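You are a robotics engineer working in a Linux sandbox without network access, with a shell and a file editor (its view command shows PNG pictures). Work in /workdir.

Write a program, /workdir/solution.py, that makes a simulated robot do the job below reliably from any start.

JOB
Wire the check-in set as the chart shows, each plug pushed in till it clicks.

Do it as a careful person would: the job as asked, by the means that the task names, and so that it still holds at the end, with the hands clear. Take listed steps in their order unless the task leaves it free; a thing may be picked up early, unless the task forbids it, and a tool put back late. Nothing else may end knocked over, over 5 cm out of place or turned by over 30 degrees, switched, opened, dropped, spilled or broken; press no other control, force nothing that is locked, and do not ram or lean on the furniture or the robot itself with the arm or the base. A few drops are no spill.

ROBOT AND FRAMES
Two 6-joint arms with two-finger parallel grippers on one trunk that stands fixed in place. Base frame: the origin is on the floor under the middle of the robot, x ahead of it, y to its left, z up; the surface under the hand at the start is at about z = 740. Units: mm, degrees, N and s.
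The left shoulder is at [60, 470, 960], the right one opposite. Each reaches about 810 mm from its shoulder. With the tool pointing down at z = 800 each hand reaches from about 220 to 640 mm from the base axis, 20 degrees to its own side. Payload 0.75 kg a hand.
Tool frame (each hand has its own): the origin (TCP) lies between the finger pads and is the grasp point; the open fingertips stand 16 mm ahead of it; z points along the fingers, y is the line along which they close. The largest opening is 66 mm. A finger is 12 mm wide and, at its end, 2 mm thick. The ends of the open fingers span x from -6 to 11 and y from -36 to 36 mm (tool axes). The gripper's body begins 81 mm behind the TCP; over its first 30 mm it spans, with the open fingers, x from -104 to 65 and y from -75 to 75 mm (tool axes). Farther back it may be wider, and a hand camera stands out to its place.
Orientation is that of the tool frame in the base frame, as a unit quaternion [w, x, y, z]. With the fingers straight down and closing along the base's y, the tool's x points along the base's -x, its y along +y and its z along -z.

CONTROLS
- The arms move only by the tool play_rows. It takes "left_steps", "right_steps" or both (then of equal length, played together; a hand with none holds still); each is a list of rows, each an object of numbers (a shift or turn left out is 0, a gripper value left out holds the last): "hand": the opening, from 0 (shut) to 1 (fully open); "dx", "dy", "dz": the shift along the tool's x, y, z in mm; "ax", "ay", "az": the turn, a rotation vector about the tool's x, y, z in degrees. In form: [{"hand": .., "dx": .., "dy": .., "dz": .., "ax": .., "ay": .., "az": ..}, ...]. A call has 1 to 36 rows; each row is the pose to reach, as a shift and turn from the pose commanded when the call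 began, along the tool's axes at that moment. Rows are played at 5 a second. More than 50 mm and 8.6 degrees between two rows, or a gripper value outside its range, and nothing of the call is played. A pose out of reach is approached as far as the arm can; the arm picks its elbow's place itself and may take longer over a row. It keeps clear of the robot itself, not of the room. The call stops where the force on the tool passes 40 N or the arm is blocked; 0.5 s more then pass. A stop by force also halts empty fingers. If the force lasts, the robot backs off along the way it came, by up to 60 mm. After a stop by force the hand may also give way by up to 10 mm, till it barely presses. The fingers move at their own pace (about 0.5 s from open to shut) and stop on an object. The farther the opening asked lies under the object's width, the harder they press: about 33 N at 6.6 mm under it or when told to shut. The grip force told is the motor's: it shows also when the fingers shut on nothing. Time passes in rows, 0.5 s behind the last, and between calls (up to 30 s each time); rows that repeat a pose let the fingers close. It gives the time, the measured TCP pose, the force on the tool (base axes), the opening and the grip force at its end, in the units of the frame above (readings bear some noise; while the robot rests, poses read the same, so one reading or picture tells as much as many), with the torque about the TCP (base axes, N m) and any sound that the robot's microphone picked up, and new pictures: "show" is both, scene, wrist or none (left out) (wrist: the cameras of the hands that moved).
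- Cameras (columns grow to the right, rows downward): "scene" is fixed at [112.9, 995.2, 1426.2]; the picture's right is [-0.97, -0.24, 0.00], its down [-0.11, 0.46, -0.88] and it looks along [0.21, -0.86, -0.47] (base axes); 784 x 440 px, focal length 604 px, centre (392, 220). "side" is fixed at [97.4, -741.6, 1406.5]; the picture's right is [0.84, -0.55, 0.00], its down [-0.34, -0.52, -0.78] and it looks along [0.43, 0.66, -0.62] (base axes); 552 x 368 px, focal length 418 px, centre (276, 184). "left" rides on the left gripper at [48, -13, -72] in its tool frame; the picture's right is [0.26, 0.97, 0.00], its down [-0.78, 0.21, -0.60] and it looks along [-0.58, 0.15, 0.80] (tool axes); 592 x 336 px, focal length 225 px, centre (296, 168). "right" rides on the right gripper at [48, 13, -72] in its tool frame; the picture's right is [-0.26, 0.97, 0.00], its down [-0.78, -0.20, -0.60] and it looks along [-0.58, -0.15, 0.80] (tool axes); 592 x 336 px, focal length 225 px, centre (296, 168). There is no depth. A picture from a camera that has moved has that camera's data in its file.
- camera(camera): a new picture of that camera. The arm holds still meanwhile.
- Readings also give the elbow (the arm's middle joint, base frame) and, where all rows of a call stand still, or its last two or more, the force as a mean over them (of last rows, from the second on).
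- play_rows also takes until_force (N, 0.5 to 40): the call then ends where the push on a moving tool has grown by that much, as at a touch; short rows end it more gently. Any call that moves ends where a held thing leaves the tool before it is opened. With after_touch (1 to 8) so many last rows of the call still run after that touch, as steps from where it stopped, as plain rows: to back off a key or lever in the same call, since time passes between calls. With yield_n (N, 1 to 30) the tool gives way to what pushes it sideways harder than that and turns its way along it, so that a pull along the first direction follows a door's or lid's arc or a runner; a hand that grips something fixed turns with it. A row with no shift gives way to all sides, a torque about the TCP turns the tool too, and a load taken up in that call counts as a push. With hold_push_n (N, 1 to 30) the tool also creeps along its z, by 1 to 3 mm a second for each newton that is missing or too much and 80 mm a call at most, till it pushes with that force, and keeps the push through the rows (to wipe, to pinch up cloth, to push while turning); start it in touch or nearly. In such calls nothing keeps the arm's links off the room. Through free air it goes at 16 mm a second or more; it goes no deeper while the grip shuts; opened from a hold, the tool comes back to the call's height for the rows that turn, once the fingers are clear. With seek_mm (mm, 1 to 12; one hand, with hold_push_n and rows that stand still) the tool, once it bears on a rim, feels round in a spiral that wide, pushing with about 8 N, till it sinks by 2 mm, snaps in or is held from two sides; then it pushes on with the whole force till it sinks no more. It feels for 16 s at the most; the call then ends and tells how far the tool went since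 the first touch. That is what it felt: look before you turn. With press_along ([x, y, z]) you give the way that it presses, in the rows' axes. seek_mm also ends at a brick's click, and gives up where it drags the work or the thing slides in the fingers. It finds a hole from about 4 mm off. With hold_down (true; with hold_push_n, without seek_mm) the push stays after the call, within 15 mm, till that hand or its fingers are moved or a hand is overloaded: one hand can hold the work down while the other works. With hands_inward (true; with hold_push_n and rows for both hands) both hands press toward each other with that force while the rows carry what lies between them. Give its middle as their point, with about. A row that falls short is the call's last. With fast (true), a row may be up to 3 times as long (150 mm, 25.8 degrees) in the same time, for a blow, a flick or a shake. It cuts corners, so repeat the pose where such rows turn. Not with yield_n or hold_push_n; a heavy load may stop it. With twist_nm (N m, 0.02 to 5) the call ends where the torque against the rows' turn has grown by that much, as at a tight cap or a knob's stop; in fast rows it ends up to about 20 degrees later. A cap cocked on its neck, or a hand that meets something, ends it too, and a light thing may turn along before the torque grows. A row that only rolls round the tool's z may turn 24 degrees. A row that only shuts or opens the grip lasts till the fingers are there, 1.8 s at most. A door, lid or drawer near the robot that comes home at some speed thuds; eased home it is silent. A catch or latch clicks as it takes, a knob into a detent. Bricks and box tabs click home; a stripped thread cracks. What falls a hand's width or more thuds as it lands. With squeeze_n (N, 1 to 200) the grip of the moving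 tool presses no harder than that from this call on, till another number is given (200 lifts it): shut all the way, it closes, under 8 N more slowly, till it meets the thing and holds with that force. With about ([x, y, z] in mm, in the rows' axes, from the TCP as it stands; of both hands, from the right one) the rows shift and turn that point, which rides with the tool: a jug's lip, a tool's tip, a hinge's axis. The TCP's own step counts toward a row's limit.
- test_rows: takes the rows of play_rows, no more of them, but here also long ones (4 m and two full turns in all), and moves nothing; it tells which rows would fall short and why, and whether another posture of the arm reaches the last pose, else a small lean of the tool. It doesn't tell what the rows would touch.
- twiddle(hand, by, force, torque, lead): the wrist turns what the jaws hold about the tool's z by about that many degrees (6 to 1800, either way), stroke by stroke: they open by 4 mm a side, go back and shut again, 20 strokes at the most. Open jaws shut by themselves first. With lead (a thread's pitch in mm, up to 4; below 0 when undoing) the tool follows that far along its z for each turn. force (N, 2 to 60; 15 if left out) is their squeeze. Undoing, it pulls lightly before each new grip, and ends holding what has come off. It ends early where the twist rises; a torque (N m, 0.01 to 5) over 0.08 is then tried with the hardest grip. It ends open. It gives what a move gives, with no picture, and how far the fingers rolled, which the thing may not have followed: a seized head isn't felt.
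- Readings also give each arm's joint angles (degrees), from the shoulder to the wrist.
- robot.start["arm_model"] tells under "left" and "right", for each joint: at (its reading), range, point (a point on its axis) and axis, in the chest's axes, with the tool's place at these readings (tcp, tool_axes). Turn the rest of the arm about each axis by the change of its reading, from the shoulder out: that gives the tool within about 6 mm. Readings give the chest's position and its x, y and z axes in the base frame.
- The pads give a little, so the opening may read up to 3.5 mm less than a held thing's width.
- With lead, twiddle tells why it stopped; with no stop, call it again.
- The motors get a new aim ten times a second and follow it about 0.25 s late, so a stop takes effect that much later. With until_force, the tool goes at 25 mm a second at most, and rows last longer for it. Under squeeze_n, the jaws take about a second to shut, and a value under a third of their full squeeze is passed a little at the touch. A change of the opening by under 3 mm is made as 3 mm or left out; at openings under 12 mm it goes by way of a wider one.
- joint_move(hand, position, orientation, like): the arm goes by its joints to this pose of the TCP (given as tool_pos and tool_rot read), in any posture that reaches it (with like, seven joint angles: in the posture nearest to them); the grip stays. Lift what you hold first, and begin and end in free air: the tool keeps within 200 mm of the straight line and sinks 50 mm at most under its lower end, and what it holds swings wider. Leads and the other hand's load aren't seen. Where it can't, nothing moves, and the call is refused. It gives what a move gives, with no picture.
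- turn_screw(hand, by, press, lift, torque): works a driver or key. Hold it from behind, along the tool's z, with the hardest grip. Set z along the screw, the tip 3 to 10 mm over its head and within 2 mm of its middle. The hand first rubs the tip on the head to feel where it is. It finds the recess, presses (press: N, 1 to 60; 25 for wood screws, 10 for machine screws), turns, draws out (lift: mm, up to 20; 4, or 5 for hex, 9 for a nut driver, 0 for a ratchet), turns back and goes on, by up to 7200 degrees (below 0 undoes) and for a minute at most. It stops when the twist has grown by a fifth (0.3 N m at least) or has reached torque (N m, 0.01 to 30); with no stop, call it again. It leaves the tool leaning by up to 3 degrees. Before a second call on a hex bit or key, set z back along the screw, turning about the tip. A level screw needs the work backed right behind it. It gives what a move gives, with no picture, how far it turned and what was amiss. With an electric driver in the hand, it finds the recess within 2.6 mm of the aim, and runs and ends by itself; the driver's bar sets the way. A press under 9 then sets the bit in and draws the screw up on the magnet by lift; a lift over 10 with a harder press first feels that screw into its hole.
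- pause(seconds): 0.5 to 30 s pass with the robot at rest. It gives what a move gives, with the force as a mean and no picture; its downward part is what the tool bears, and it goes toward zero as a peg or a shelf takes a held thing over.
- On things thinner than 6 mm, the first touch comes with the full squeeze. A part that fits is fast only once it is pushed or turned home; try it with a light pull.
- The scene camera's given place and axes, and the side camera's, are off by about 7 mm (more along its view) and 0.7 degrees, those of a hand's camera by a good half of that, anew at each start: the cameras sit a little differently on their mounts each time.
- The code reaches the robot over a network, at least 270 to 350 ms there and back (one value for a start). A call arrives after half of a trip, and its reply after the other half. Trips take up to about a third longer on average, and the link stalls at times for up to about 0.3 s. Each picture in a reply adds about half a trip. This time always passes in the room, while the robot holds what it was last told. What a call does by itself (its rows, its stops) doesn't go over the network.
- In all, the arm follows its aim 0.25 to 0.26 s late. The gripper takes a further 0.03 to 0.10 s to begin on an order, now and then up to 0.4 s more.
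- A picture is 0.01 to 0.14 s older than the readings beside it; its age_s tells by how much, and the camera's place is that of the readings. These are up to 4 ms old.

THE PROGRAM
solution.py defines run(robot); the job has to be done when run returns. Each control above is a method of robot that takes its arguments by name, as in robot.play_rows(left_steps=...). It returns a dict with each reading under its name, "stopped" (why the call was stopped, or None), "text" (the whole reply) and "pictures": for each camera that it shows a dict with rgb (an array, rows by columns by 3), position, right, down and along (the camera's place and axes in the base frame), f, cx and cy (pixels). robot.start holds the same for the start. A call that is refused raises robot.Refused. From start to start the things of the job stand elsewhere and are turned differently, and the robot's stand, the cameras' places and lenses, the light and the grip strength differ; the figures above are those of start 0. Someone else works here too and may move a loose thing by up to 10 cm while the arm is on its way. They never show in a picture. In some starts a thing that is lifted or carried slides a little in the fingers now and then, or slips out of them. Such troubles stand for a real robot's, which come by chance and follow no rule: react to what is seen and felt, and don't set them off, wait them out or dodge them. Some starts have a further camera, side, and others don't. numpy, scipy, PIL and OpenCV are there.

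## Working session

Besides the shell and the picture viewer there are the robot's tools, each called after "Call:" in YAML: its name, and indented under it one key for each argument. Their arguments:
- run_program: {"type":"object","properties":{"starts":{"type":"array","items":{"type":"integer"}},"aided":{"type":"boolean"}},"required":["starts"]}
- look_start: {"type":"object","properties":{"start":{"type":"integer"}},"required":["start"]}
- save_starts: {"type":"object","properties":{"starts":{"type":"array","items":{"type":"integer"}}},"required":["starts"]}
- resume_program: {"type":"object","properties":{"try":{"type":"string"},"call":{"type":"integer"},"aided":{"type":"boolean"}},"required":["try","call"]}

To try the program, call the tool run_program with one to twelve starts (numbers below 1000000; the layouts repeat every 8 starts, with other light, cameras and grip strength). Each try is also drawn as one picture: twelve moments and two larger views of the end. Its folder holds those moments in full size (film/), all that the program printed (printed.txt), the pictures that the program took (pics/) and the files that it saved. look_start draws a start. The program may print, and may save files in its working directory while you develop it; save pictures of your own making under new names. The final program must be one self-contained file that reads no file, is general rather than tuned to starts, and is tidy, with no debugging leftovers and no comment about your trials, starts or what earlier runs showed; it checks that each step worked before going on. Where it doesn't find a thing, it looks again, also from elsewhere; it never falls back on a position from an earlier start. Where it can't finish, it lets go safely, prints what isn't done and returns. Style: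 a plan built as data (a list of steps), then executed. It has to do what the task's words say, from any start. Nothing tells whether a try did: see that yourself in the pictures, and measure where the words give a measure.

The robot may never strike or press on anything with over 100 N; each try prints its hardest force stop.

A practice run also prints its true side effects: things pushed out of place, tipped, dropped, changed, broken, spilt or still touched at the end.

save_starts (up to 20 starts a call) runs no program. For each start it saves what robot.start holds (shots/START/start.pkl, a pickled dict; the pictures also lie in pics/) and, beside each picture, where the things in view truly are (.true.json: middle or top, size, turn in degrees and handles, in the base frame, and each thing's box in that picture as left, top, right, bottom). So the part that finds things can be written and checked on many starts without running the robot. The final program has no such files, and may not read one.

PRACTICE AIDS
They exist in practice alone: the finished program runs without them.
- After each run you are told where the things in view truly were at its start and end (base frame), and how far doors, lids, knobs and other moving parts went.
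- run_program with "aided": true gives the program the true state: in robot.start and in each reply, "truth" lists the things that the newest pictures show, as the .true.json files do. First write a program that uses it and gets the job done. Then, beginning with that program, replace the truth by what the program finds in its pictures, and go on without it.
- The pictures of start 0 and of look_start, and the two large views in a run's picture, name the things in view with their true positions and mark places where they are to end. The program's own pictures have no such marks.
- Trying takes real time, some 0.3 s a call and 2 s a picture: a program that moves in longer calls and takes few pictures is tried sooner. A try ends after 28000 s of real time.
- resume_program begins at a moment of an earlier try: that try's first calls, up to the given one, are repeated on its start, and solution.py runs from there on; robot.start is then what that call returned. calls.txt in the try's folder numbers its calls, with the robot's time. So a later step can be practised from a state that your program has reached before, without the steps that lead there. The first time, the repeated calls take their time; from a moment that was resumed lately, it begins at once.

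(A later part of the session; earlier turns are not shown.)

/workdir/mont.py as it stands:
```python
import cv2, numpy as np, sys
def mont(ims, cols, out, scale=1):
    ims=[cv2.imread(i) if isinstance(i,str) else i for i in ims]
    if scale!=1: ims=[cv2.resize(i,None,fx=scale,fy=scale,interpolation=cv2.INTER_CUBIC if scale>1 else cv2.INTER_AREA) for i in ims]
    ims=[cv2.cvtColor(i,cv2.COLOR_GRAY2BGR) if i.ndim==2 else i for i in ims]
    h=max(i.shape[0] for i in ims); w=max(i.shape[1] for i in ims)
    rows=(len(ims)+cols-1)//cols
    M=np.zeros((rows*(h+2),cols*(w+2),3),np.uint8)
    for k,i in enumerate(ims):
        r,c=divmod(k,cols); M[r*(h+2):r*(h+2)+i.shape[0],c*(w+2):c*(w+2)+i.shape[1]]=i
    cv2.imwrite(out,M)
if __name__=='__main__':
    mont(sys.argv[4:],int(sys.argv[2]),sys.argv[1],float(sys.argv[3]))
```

View /workdir/v/s1.png

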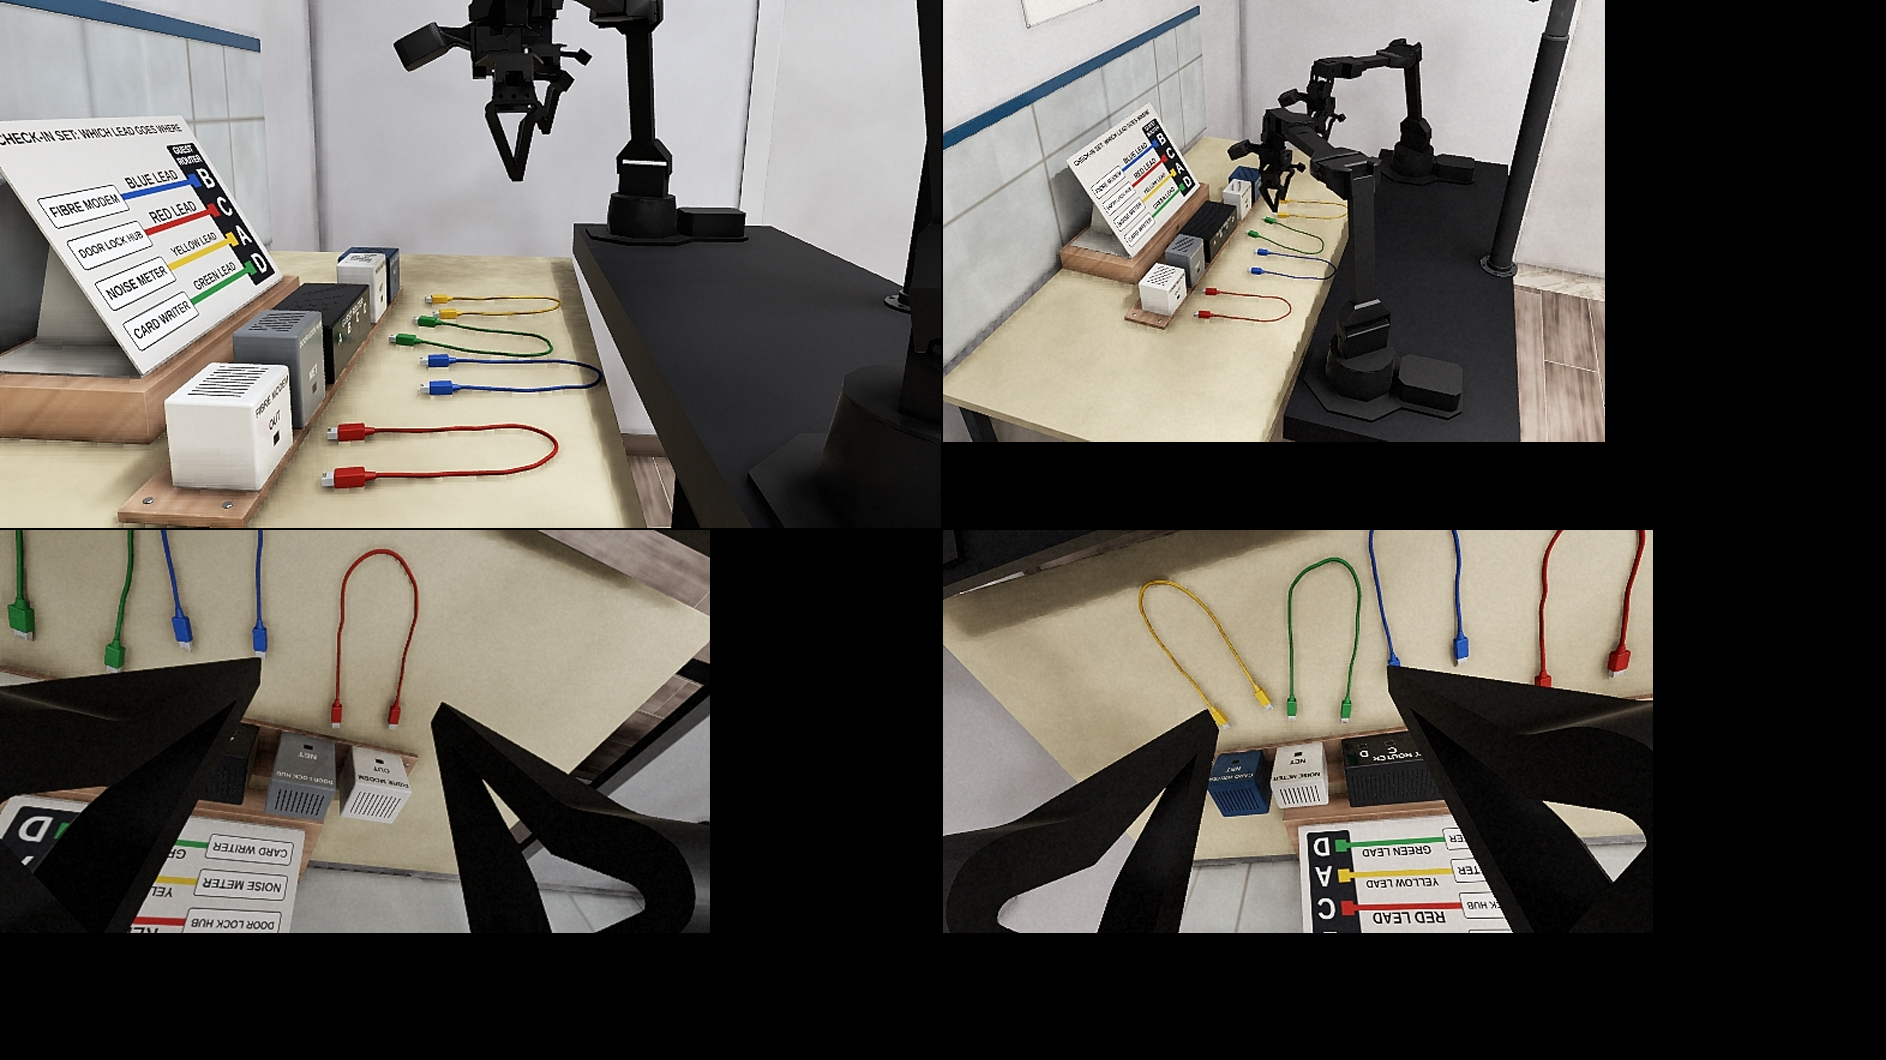

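View /workdir/v/s2.png

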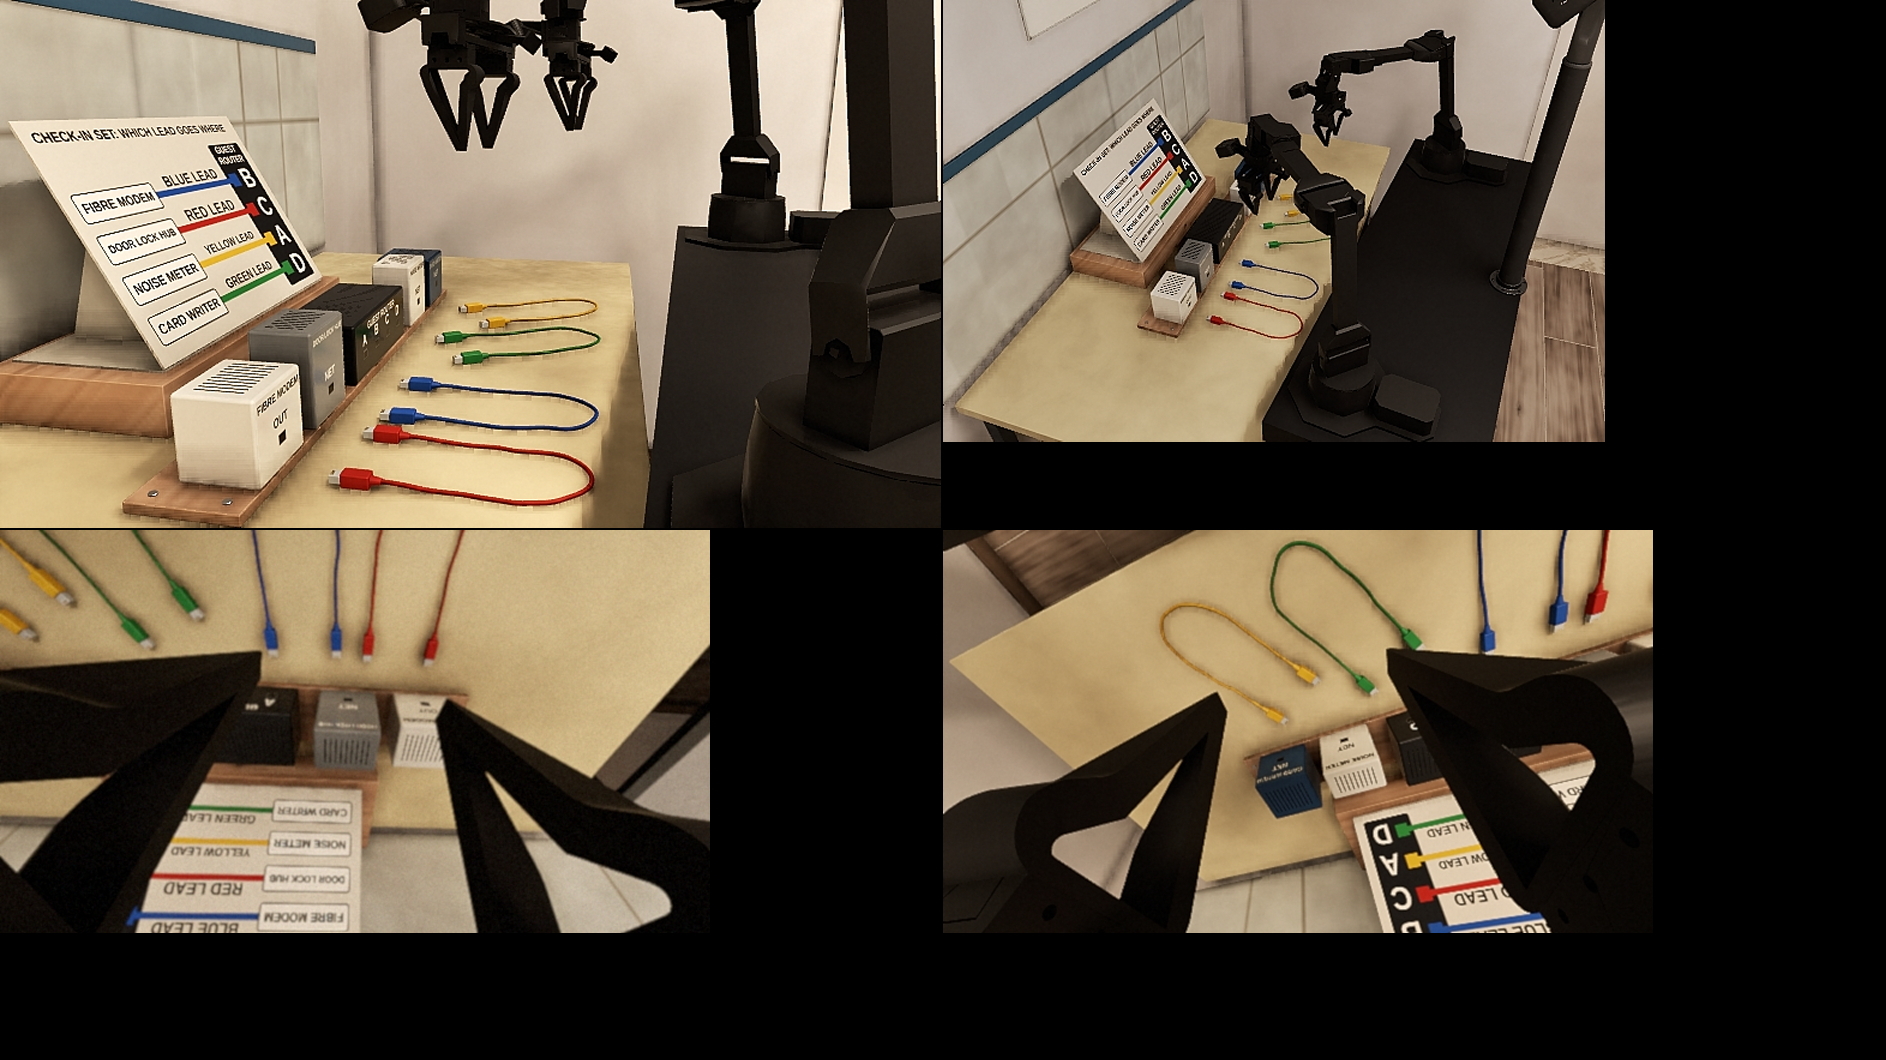

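View /workdir/v/s8.png

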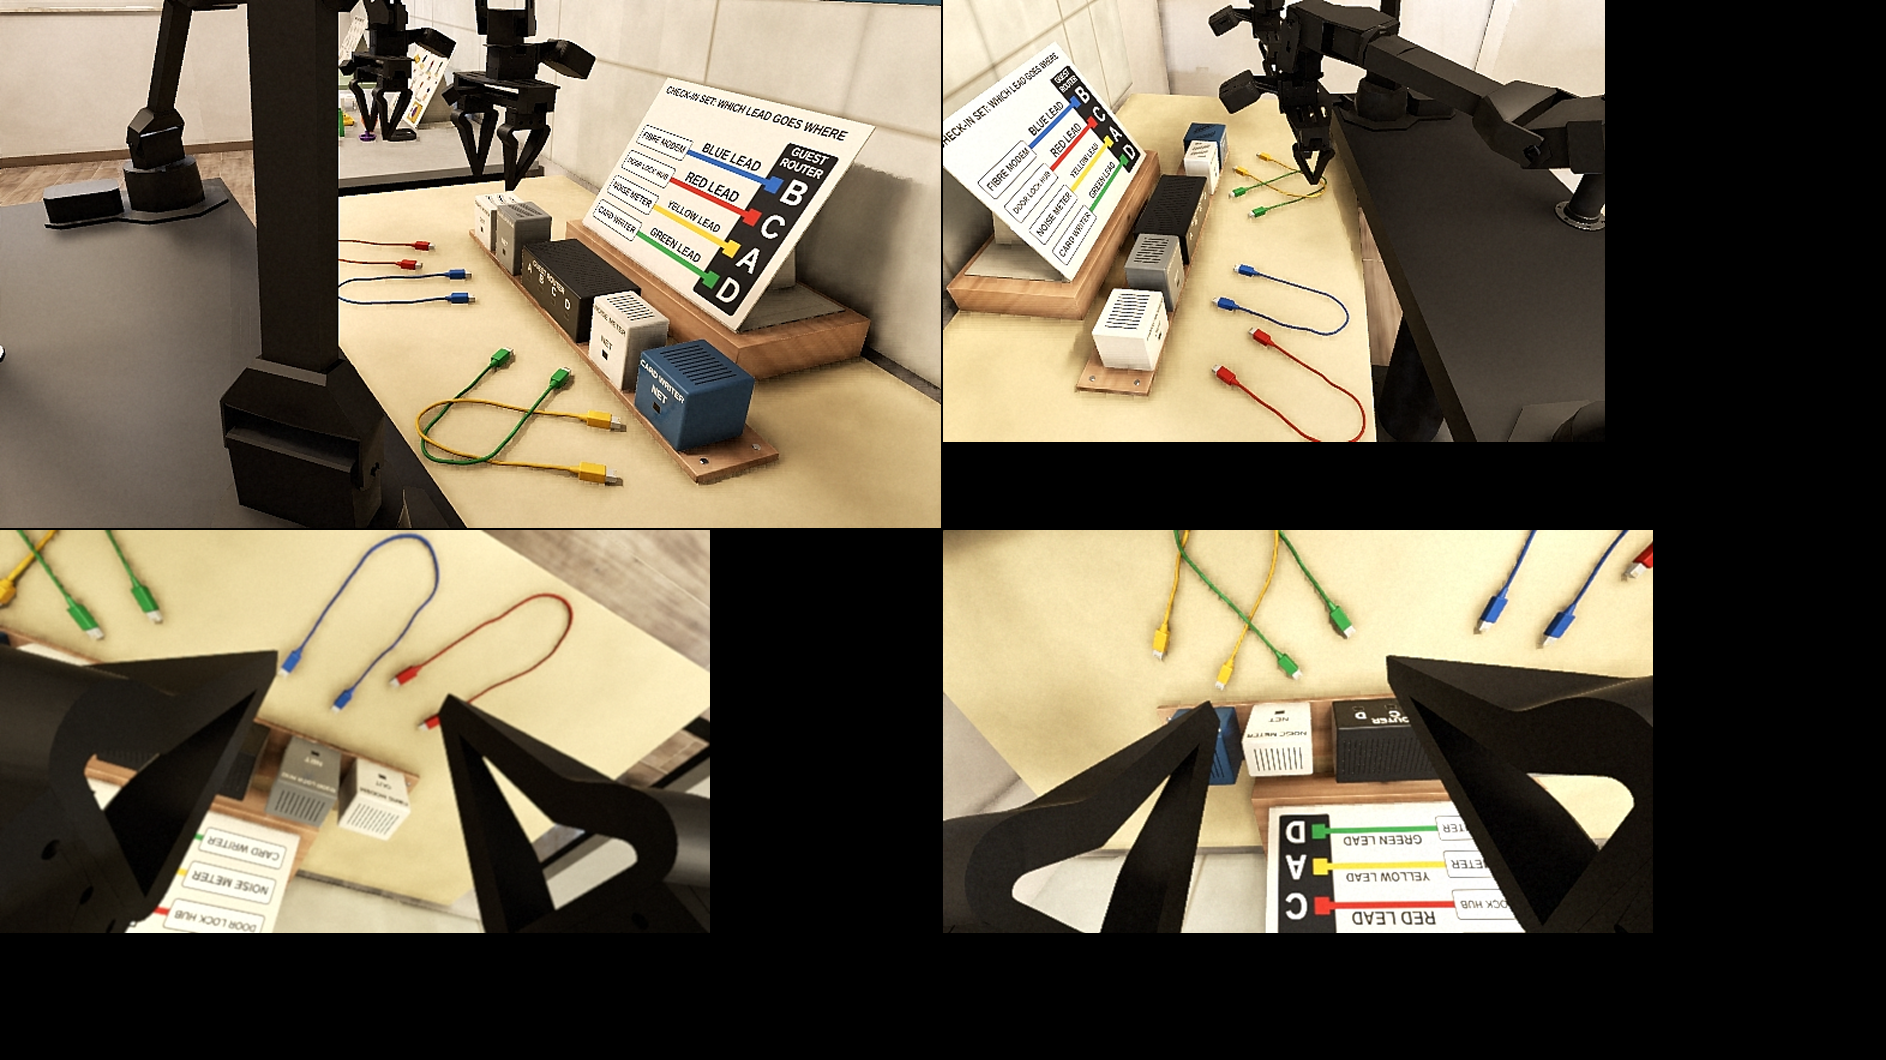

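```bash
cd /workdir; python3 mont.py v/a.png 3 0.85 shots/{3,4,5,6,7,9,10,11,12,13,14,15}/pics/000_scene.png
python3 - <<'E'
import json,glob
for s in range(16):
    T={}
    for f in glob.glob(f'shots/{s}/pics/*.true.json'):
        for t in json.load(open(f))['things']:
            T[(t['name'],tuple(t.get('centre',[])))]=t
    print(s, '; '.join(f"{k[0][:1]}{[int(x) for x in k[1]]} {t.get('yaw')+90:.0f} t{t.get('tilt')}" for k,t in sorted(T.items()) if 'plug' in k[0]), set(k[0] for k in T if 'plug' not in k[0] and 'lead' not in k[0]))
E
```

```text
0 b[437, 5, 747] -26 t90; b[476, 86, 747] -26 t90; g[401, -176, 747] 26 t90; g[442, -256, 748] 27 t88; r[418, 165, 747] -42 t90; r[478, 232, 747] -42 t90; y[368, -411, 747] -42 t90; y[432, -347, 747] -44 t90 set()
1 b[404, 85, 747] 7 t90; b[415, -5, 747] 7 t90; g[448, -173, 747] -15 t90; g[471, -86, 747] -15 t90; r[470, 293, 747] 11 t90; r[488, 204, 747] 11 t90; y[420, -214, 747] 14 t90; y[442, -302, 747] 14 t90 set()
2 b[447, 197, 742] 9 t90; b[461, 108, 742] 9 t90; g[429, 3, 742] 35 t90; g[481, -71, 742] 35 t90; r[436, 332, 742] 6 t90; r[445, 242, 742] 6 t90; y[439, -157, 742] 40 t90; y[496, -226, 742] 40 t90 set()
3 b[448, 20, 746] -5 t90; b[456, 110, 746] -5 t90; g[390, -66, 746] 9 t90; g[417, -152, 746] 6 t88; r[386, 255, 746] 7 t90; r[398, 166, 746] 7 t90; y[300, -276, 746] -55 t90; y[410, -228, 746] -42 t90 set()
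4 b[411, 48, 745] -28 t89; b[478, 177, 745] -8 t90; g[459, 141, 745] 17 t90; g[478, 44, 745] 16 t90; r[348, 347, 745] 39 t90; r[369, 340, 745] 63 t90; y[410, -101, 745] 8 t90; y[423, -191, 745] 8 t90 set()
5 b[428, 61, 750] 19 t90; b[458, -24, 750] 18 t90; g[474, 105, 750] 3 t90; g[479, 16, 750] 3 t90; r[432, 239, 750] 0 t90; r[433, 329, 750] 0 t90; y[392, -151, 750] 33 t90; y[441, -227, 750] 33 t90 set()
6 b[451, -53, 742] -15 t90; b[474, 34, 742] -15 t90; g[421, -240, 742] -10 t90; g[436, -151, 742] -10 t90; r[484, 92, 742] -23 t90; r[520, 174, 742] -23 t90; y[369, -285, 742] -19 t90; y[398, -199, 742] -18 t90 {'wiring chart'}
7 b[348, -43, 740] -37 t88; b[411, 29, 739] -37 t90; g[434, -144, 739] -22 t90; g[468, -60, 739] -22 t90; r[442, 127, 739] -22 t90; r[475, 211, 739] -22 t90; y[388, -342, 739] -5 t90; y[396, -252, 739] -5 t90 set()
8 b[437, 5, 751] -26 t90; b[476, 86, 751] -26 t90; g[400, -176, 751] 26 t90; g[441, -257, 751] 27 t88; r[418, 165, 751] -42 t90; r[478, 232, 751] -42 t90; y[368, -411, 751] -42 t90; y[432, -347, 751] -45 t90 {'wiring chart'}
9 b[404, 85, 747] 7 t90; b[415, -5, 747] 7 t90; g[448, -173, 747] -14 t90; g[471, -85, 747] -14 t90; r[470, 293, 747] 11 t90; r[488, 204, 747] 11 t90; y[420, -214, 747] 14 t90; y[442, -302, 747] 14 t90 set()
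10 b[447, 197, 753] 9 t90; b[461, 108, 753] 9 t90; g[429, 3, 753] 35 t90; g[481, -71, 753] 35 t90; r[436, 332, 753] 6 t90; r[445, 243, 753] 6 t90; y[439, -157, 753] 40 t90; y[496, -226, 753] 40 t90 set()
11 b[448, 20, 738] -5 t90; b[456, 110, 738] -5 t90; g[390, -66, 738] 9 t90; g[417, -152, 739] 6 t88; r[386, 255, 738] 7 t90; r[398, 166, 738] 7 t90; y[300, -276, 738] -55 t90; y[410, -228, 738] -42 t90 set()
12 b[411, 48, 749] -28 t89; b[478, 177, 749] -8 t90; g[459, 141, 749] 17 t90; g[478, 44, 749] 16 t90; r[348, 347, 749] 39 t90; r[369, 340, 749] 63 t90; y[410, -101, 749] 8 t90; y[423, -191, 749] 8 t90 set()
13 b[428, 61, 745] 19 t90; b[458, -24, 745] 18 t90; g[474, 105, 745] 3 t90; g[479, 15, 745] 3 t90; r[432, 239, 745] 0 t90; r[433, 329, 745] 0 t90; y[392, -152, 745] 33 t90; y[441, -227, 745] 33 t90 set()
14 b[451, -53, 745] -15 t90; b[474, 34, 745] -15 t90; g[421, -239, 745] -10 t90; g[436, -151, 745] -10 t90; r[484, 92, 745] -23 t90; r[520, 175, 745] -23 t90; y[369, -285, 745] -19 t90; y[398, -199, 745] -18 t90 set()
15 b[348, -43, 749] -37 t88; b[411, 29, 749] -37 t90; g[434, -144, 749] -22 t90; g[468, -60, 749] -22 t90; r[442, 127, 749] -21 t90; r[475, 211, 749] -22 t90; y[388, -342, 749] -5 t90; y[396, -252, 749] -5 t90 {'wiring chart'}
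```

View /workdir/v/a.png

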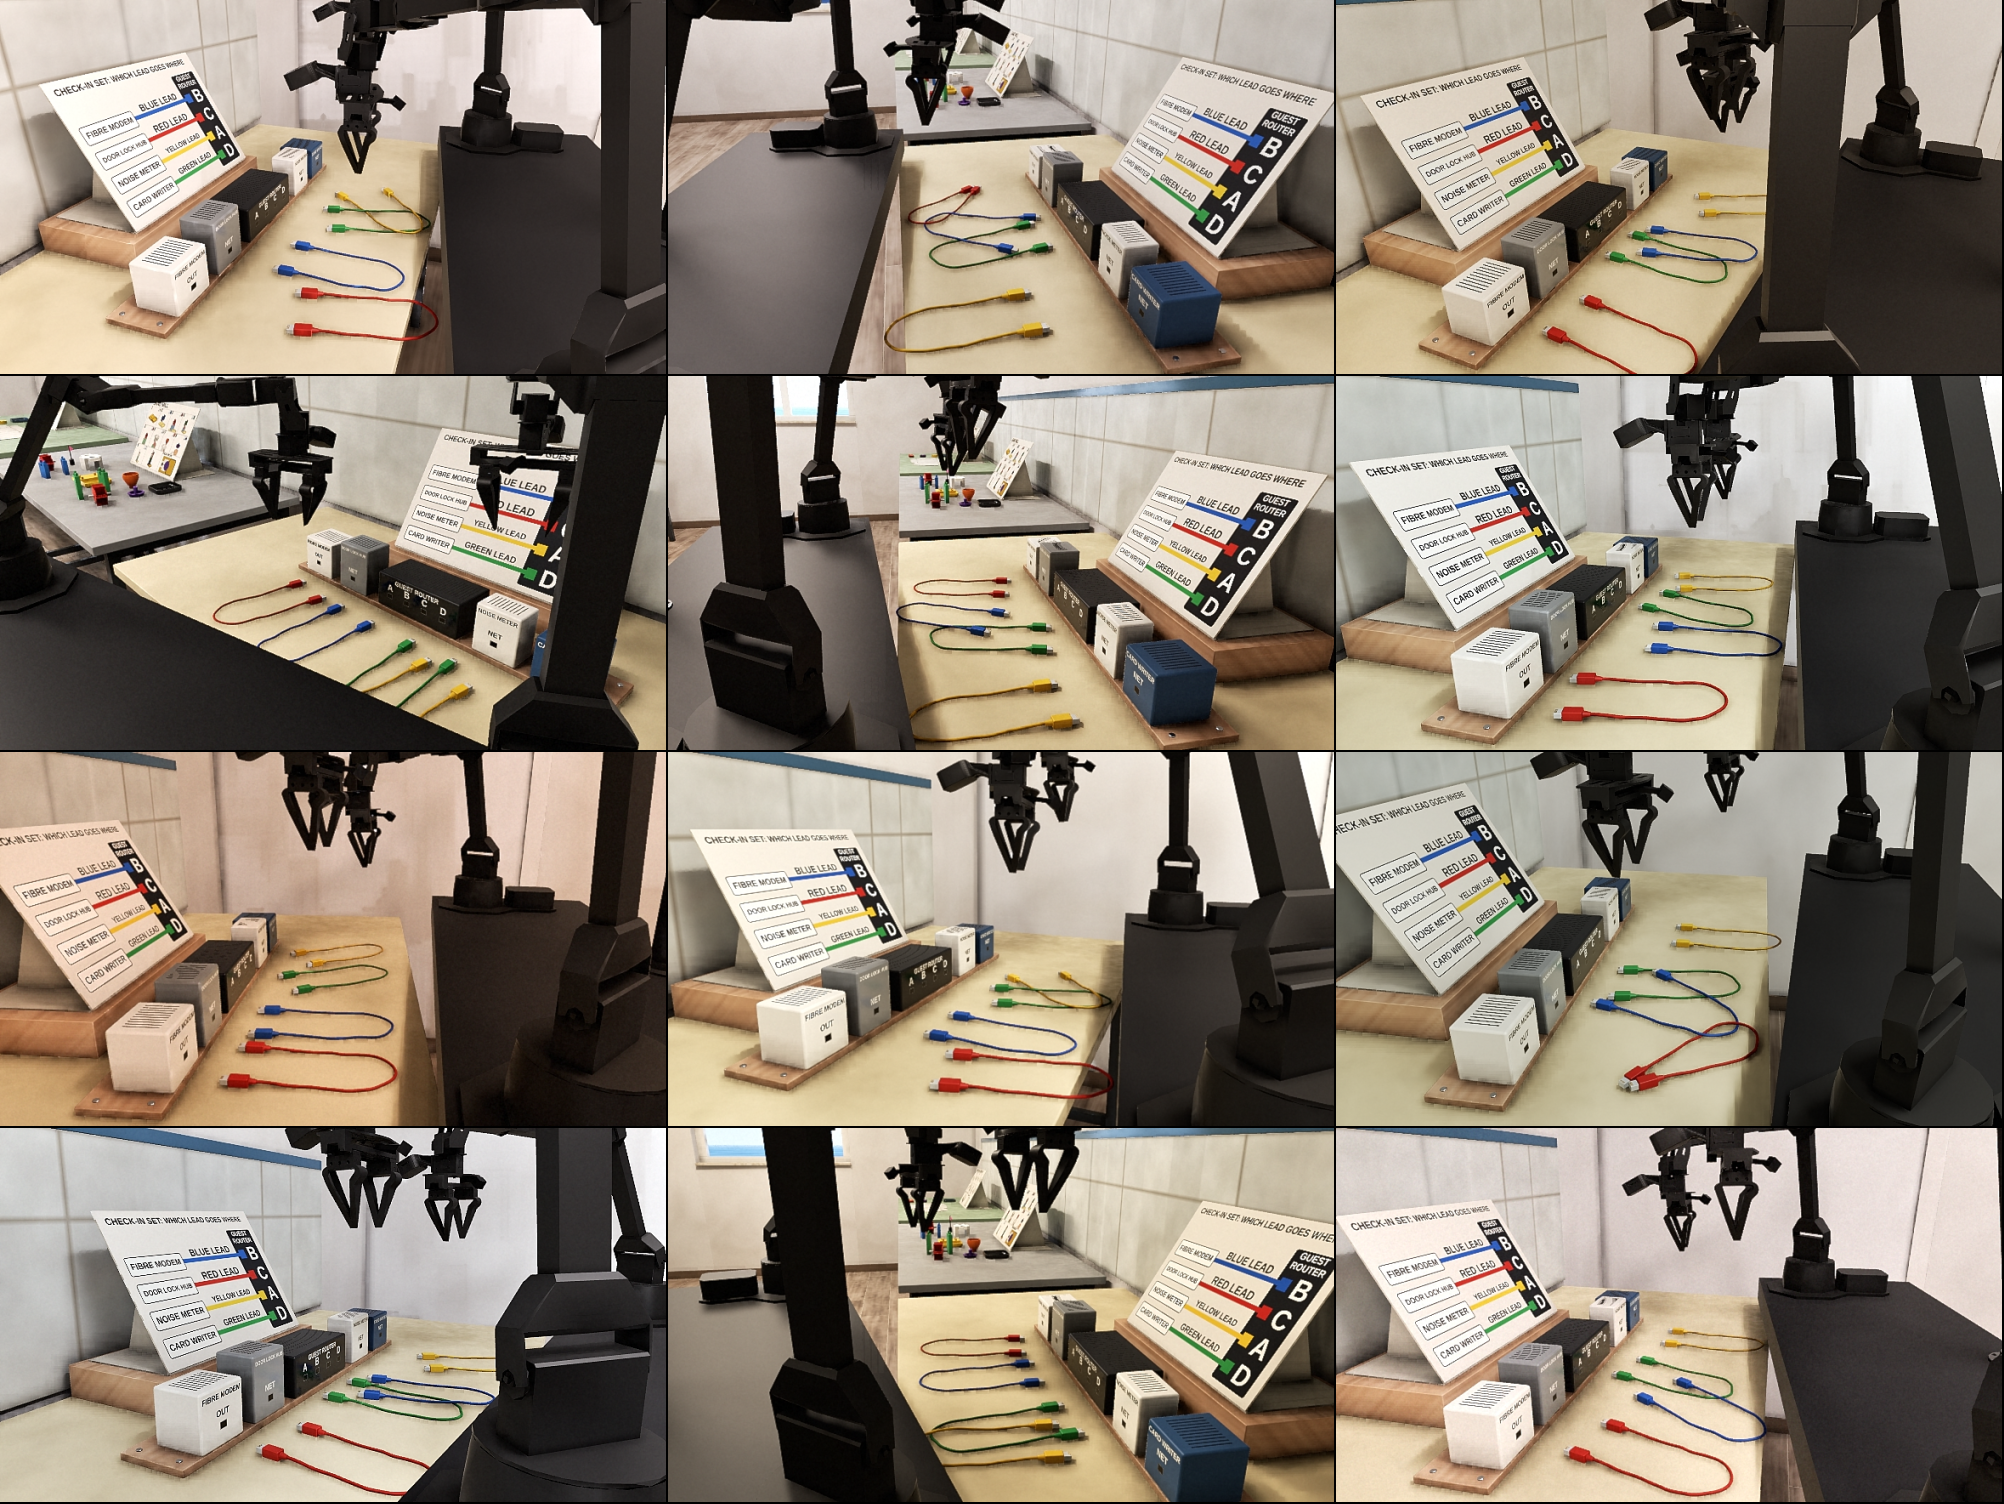

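```bash
cd /workdir; python3 - <<'E'
import json,glob,pickle,numpy as np
for s in (6,8,15):
    for f in glob.glob(f'shots/{s}/pics/*.true.json'):
        for t in json.load(open(f))['things']:
            if 'chart' in t['name']: print(f,t)
d=pickle.load(open('shots/1/start.pkl','rb'))
def hit(p,u,v,z):
    r=p['along']+p['right']*(u-p['cx'])/p['f']+p['down']*(v-p['cy'])/p['f']
    return p['position']+r*(z-p['position'][2])/r[2]
p=d['pictures']['scene']
for u,v in [(120,513),(240,520),(258,491),(173,487),(291,452),(400,290)]:
    print(hit(p,u/1.2,v/1.2,748).round())
p=d['pictures']['right']
for u,v in [(1215-943,750-530),(1275-943,745-530),(1343-943,738-530)]:
    print(hit(p,u/1.2,v/1.2,748).round())
E
cat > lib0.py <<'E'
import numpy as np, pickle, cv2
from scipy.spatial.transform import Rotation as Rot
def qR(q): return Rot.from_quat([q[1],q[2],q[3],q[0]]).as_matrix()
def Rz(a): return Rot.from_euler('z',a,degrees=True).as_matrix()
def Ry(a): return Rot.from_euler('y',a,degrees=True).as_matrix()
def Rx(a): return Rot.from_euler('x',a,degrees=True).as_matrix()
DOWN=np.diag([-1.,1,-1])
def toolR(yaw,tilt): return Rz(yaw)@Ry(-tilt)@DOWN
class Bot:
    def __init__(s,robot):
        s.r=robot; s.last=robot.start; s.log=[('start',None,robot.start)]
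    def call(s,name,tag=None,**k):
        o=getattr(s.r,name)(**k)
        s.log.append((name,dict(k,tag=tag),o))
        if 'left_tool_pos' in o: s.last=o
        return o
    def pose(s,h): return np.array(s.last[h+'_tool_pos']),qR(s.last[h+'_tool_rot'])
    def move(s,h,p=None,R=None,hand=None,step=35,hold=0,tag=None,**k):
        p0,R0=s.pose(h)
        p=p0 if p is None else np.array(p,float); R=R0 if R is None else R
        d=R0.T@(p-p0); a=Rot.from_matrix(R0.T@R).as_rotvec(degrees=True)
        n=int(max(1,np.ceil(np.linalg.norm(d)/step),np.ceil(np.linalg.norm(a)/7)))
        rows=[]
        for i in list(range(1,n+1))+[n]*hold:
            t=i/n; r=dict(zip(['dx','dy','dz','ax','ay','az'],map(float,np.r_[d,a]*t)))
            if hand is not None: r['hand']=hand
            rows.append(r)
        o=s.call('play_rows',tag=tag,**{h+'_steps':rows},**k)
        p1,R1=s.pose(h)
        print(len(s.log)-1,'t',o['time'],h,'asked',(p-p0).round(1),'err',(p1-p).round(1),Rot.from_matrix(R1@R.T).as_rotvec(degrees=True).round(1),'F',o[h+'_wrist_force'],'op',o[h+'_opening'],o['stopped'])
        return o
    def save(s): pickle.dump(s.log,open('log.pkl','wb'))
E
cat lib0.py > solution.py; cat >> solution.py <<'E'
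def run(robot):
    b=Bot(robot)
    try:
        b.move('right',[300,-330,1000],toolR(0,0))
        o=b.move('left',[420,200,850],toolR(0,15),show='wrist'); print(o['text']); print(o.keys())
        b.move('left',[420,200,850],toolR(0,15),hand=0.45,show='wrist')
        b.move('left',[420,200,850],toolR(0,15),hand=0.21,show='wrist')
        b.move('left',[420,200,850],toolR(0,15),hand=0.0,show='wrist')
        for y in (220,130,50,-30):
            b.move('left',[480,y,795],toolR(0,30),hand=1,show='both' if y==130 else 'wrist')
        b.move('left',[480,-30,795],toolR(0,30),hand=0.21,show='wrist')
        b.move('left',[490,130,795],toolR(0,15),hand=0.21,show='wrist')
        for d in [(0,1,0)]*4+[(0,-1,0)]*4+[(0,0,1)]*4+[(0,0,-1)]*4+[(1,0,0)]*4+[(-1,0,0)]*4:
            b.move('left',b.pose('left')[0]+d)
        o=b.call('pause',seconds=2); print(o['text'])
        o=b.call('camera',camera='left'); print(o['text'],o.keys())
        b.move('left',[350,300,950],toolR(0,0),hand=1)
        b.move('right',[420,-200,850],toolR(0,15),show='wrist')
        for y in (-220,-130,-50,30):
            b.move('right',[480,y,795],toolR(0,30),hand=1,show='wrist')
    finally: b.save()
E
```

```text
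shots/6/pics/000_side.true.json {'name': 'wiring chart', 'centre': [781.0, -186.0, 928.0], 'size': [420.0, 193.0, 265.0], 'yaw': -103.0, 'tilt': 0, 'foot_top_z': [795.0, 1061.0], 'box': [0, 16, 200, 221]}
shots/6/pics/000_scene.true.json {'name': 'wiring chart', 'centre': [781.0, -186.0, 928.0], 'size': [420.0, 193.0, 265.0], 'yaw': -103.0, 'tilt': 0, 'foot_top_z': [795.0, 1061.0], 'box': [464, 61, 679, 269]}
shots/6/pics/000_right.true.json {'name': 'wiring chart', 'centre': [781.0, -186.0, 928.0], 'size': [420.0, 193.0, 265.0], 'yaw': -103.0, 'tilt': 0, 'foot_top_z': [795.0, 1061.0], 'box': [304, 202, 503, 336]}
shots/6/pics/000_left.true.json {'name': 'wiring chart', 'centre': [781.0, -186.0, 928.0], 'size': [420.0, 193.0, 265.0], 'yaw': -103.0, 'tilt': 0, 'foot_top_z': [795.0, 1061.0], 'box': [39, 213, 248, 336]}
shots/8/pics/000_side.true.json {'name': 'wiring chart', 'centre': [790.0, -160.0, 936.0], 'size': [420.0, 193.0, 265.0], 'yaw': -101.0, 'tilt': 0, 'foot_top_z': [804.0, 1069.0], 'box': [0, 35, 169, 236]}
shots/8/pics/000_scene.true.json {'name': 'wiring chart', 'centre': [790.0, -160.0, 936.0], 'size': [420.0, 193.0, 265.0], 'yaw': -101.0, 'tilt': 0, 'foot_top_z': [804.0, 1069.0], 'box': [485, 65, 730, 278]}
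shots/8/pics/000_right.true.json {'name': 'wiring chart', 'centre': [790.0, -160.0, 936.0], 'size': [420.0, 193.0, 265.0], 'yaw': -101.0, 'tilt': 0, 'foot_top_z': [804.0, 1069.0], 'box': [269, 226, 485, 336]}
shots/8/pics/000_left.true.json {'name': 'wiring chart', 'centre': [790.0, -160.0, 936.0], 'size': [420.0, 193.0, 265.0], 'yaw': -101.0, 'tilt': 0, 'foot_top_z': [804.0, 1069.0], 'box': [72, 206, 250, 336]}
shots/15/pics/000_side.true.json {'name': 'wiring chart', 'centre': [795.0, -91.0, 934.0], 'size': [420.0, 193.0, 265.0], 'yaw': -96.0, 'tilt': 0, 'foot_top_z': [802.0, 1067.0], 'box': [0, 91, 135, 344]}
shots/15/pics/000_scene.true.json {'name': 'wiring chart', 'centre': [795.0, -91.0, 934.0], 'size': [420.0, 193.0, 265.0], 'yaw': -96.0, 'tilt': 0, 'foot_top_z': [802.0, 1067.0], 'box': [0, 84, 261, 303]}
shots/15/pics/000_right.true.json {'name': 'wiring chart', 'centre': [795.0, -91.0, 934.0], 'size': [420.0, 193.0, 265.0], 'yaw': -96.0, 'tilt': 0, 'foot_top_z': [802.0, 1067.0], 'box': [290, 226, 542, 336]}
shots/15/pics/000_left.true.json {'name': 'wiring chart', 'centre': [795.0, -91.0, 934.0], 'size': [420.0, 193.0, 265.0], 'yaw': -96.0, 'tilt': 0, 'foot_top_z': [802.0, 1067.0], 'box': [71, 214, 247, 336]}
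[640. 359. 748.]
[537. 364. 748.]
[537. 321. 748.]
[615. 319. 748.]
[528. 253. 748.]
[ 507. -323.  748.]
[ 505. -324.  748.]
[ 520. -210.  748.]
[534. -85. 748.]
```

Call:
run_program:
  starts: [1]
  aided: true

```text
start 1: the program ran to its end; ended at 61 s after 43 calls; force stops 0; side effects: none; picture: runs/002_start1/film.png
truly, at the start (base frame, mm): blue lead middle [286.0, 25.0, 743.0]; blue plug middle [404.0, 85.0, 747.0], turned -83.0 degrees; blue plug middle [415.0, -5.0, 747.0], turned -83.0 degrees; red lead middle [357.0, 224.0, 743.0]; red plug middle [470.0, 293.0, 747.0], turned -79.0 degrees; red plug middle [488.0, 204.0, 747.0], turned -79.0 degrees; yellow lead middle [310.0, -289.0, 743.0]; yellow plug middle [420.0, -214.0, 747.0], turned -76.0 degrees; yellow plug middle [442.0, -302.0, 747.0], turned -76.0 degrees; green lead middle [339.0, -98.0, 743.0]; green plug middle [471.0, -86.0, 747.0], turned -105.0 degrees; green plug middle [448.0, -173.0, 747.0], turned -105.0 degrees
truly, at the end (base frame, mm): blue lead middle [286.0, 25.0, 743.0]; blue plug middle [404.0, 85.0, 747.0], turned -83.0 degrees; blue plug middle [415.0, -5.0, 747.0], turned -83.0 degrees; red lead middle [357.0, 224.0, 743.0]; red plug middle [470.0, 293.0, 747.0], turned -79.0 degrees; red plug middle [488.0, 204.0, 747.0], turned -79.0 degrees; yellow lead middle [310.0, -289.0, 743.0]; yellow plug middle [420.0, -214.0, 747.0], turned -76.0 degrees; yellow plug middle [442.0, -302.0, 747.0], turned -76.0 degrees; green lead middle [339.0, -98.0, 743.0]; green plug middle [471.0, -86.0, 747.0], turned -105.0 degrees; green plug middle [448.0, -173.0, 747.0], turned -105.0 degrees; wiring chart middle [797.0, -12.0, 933.0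], turned -92.0 degrees
0.  0. -1.] err [0. 0. 1.] [0. 0. 0.] F [-1.0, 0.4, -3.2] op 13.7 None
27 t 37.3 left asked [ 0.  0. -1.] err [ 0.3 -0.2  1.1] [-0.1 -0.1 -0. ] F [1.4, -1.7, -3.4] op 13.7 None
28 t 38.4 left asked [1. 0. 0.] err [-0.9 -0.1  0. ] [0. 0. 0.] F [-2.8, 0.5, -2.3] op 13.7 None
29 t 39.5 left asked [1. 0. 0.] err [-0.1 -0.8  1.1] [-0.1 -0.1 -0. ] F [-4.5, 2.4, -1.5] op 13.7 None
30 t 40.5 left asked [1. 0. 0.] err [ 0.3 -1.4  1.8] [-0.2 -0.1 -0. ] F [-6.5, 4.9, -0.5] op 13.7 None
31 t 41.6 left asked [1. 0. 0.] err [ 0.3 -1.3  2. ] [-0.1 -0.2 -0. ] F [-6.9, 5.9, -0.6] op 13.7 None
32 t 42.7 left asked [-1.  0.  0.] err [ 1.1 -0.2  0.1] [0. 0. 0.] F [-2.7, 1.2, 0.9] op 13.7 None
33 t 43.8 left asked [-1.  0.  0.] err [1. 0. 0.] [0. 0. 0.] F [0.7, -0.5, -0.7] op 13.7 None
34 t 44.9 left asked [-1.  0.  0.] err [ 1.2 -0.3 -0.2] [-0.1 -0.1 -0. ] F [6.3, -6.0, -0.3] op 13.7 None
35 t 45.9 left asked [-1.  0.  0.] err [ 0.7  0.6 -0.4] [0.1 0.  0. ] F [6.8, -5.4, -0.8] op 13.7 None
time: 48.8
left_tool_pos: [492.0, 127.3, 802.3]
left_tool_rot: [0.134, -0.001, 0.991, -0.008]
left_wrist_force: [7.0, -5.9, -0.7]
left_mean force: [7.03, -6.01, -1.34]
left_ft_torque: [0.07, 0.07, -0.05]
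left_opening: 13.7
left_finger_force: 0.0
left_joint angles: [41.8, 42.5, 0.0, 76.5, -12.4, 49.4, 48.9]
left_elbow: [244.1, 305.1, 1141.1]
right_tool_pos: [298.1, -328.2, 996.7]
right_tool_rot: [-0.001, 0.002, 1.0, 0.005]
right_wrist_force: [4.4, 4.5, 0.5]
right_mean force: [4.8, 4.36, 1.47]
right_ft_torque: [-0.05, 0.04, -0.1]
right_opening: 66.0
right_finger_force: 0.0
right_joint angles: [30.3, -14.1, 0.0, 117.4, 0.6, 76.5, 30.3]
right_elbow: [47.1, -478.2, 1265.0]
chest position: [0.2, -0.2, 959.8]
chest axes: [[1.0, 0.0, 0.0], [0.0, 1.0, 0.0], [0.0, 0.0, 1.0]]
taken dict_keys(['stopped', 'text', 'taken', 'truth', 'pictures'])
38 t 51.9 left asked [-142.   172.7  147.7] err [ 1.2 -1.4  0.4] [-0.7 -0.6 -0.1] F [6.7, -4.5, 0.9] op 66.0 None
39 t 54.2 right asked [ 121.9  128.2 -146.7] err [-1.6 -5.7  5.5] [-0.1  0.4  0.2] F [-4.8, -5.3, 1.3] op 66.0 None
40 t 55.8 right asked [ 61.6 -14.3 -60.5] err [3.  8.  2.7] [ 0.3 -0.4  0.1] F [-0.2, 0.0, 3.5] op 66.0 None
41 t 57.5 right asked [-3.  82.  -2.7] err [-1.  -7.6 -4.8] [-0.4  0.2 -0.5] F [-5.9, -5.7, 2.5] op 66.0 None
42 t 59.1 right asked [ 1.  87.6  4.8] err [-0.8 -0.5 -2.1] [-0.1 -0.3  0.1] F [-6.7, -9.4, 2.7] op 66.0 None
43 t 60.8 right asked [ 0.8 80.5  2.1] err [ 1.7  0.3 -1.8] [-0.6  0.5 -0.1] F [-10.9, -16.8, -0.5] op 66.0 None
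```

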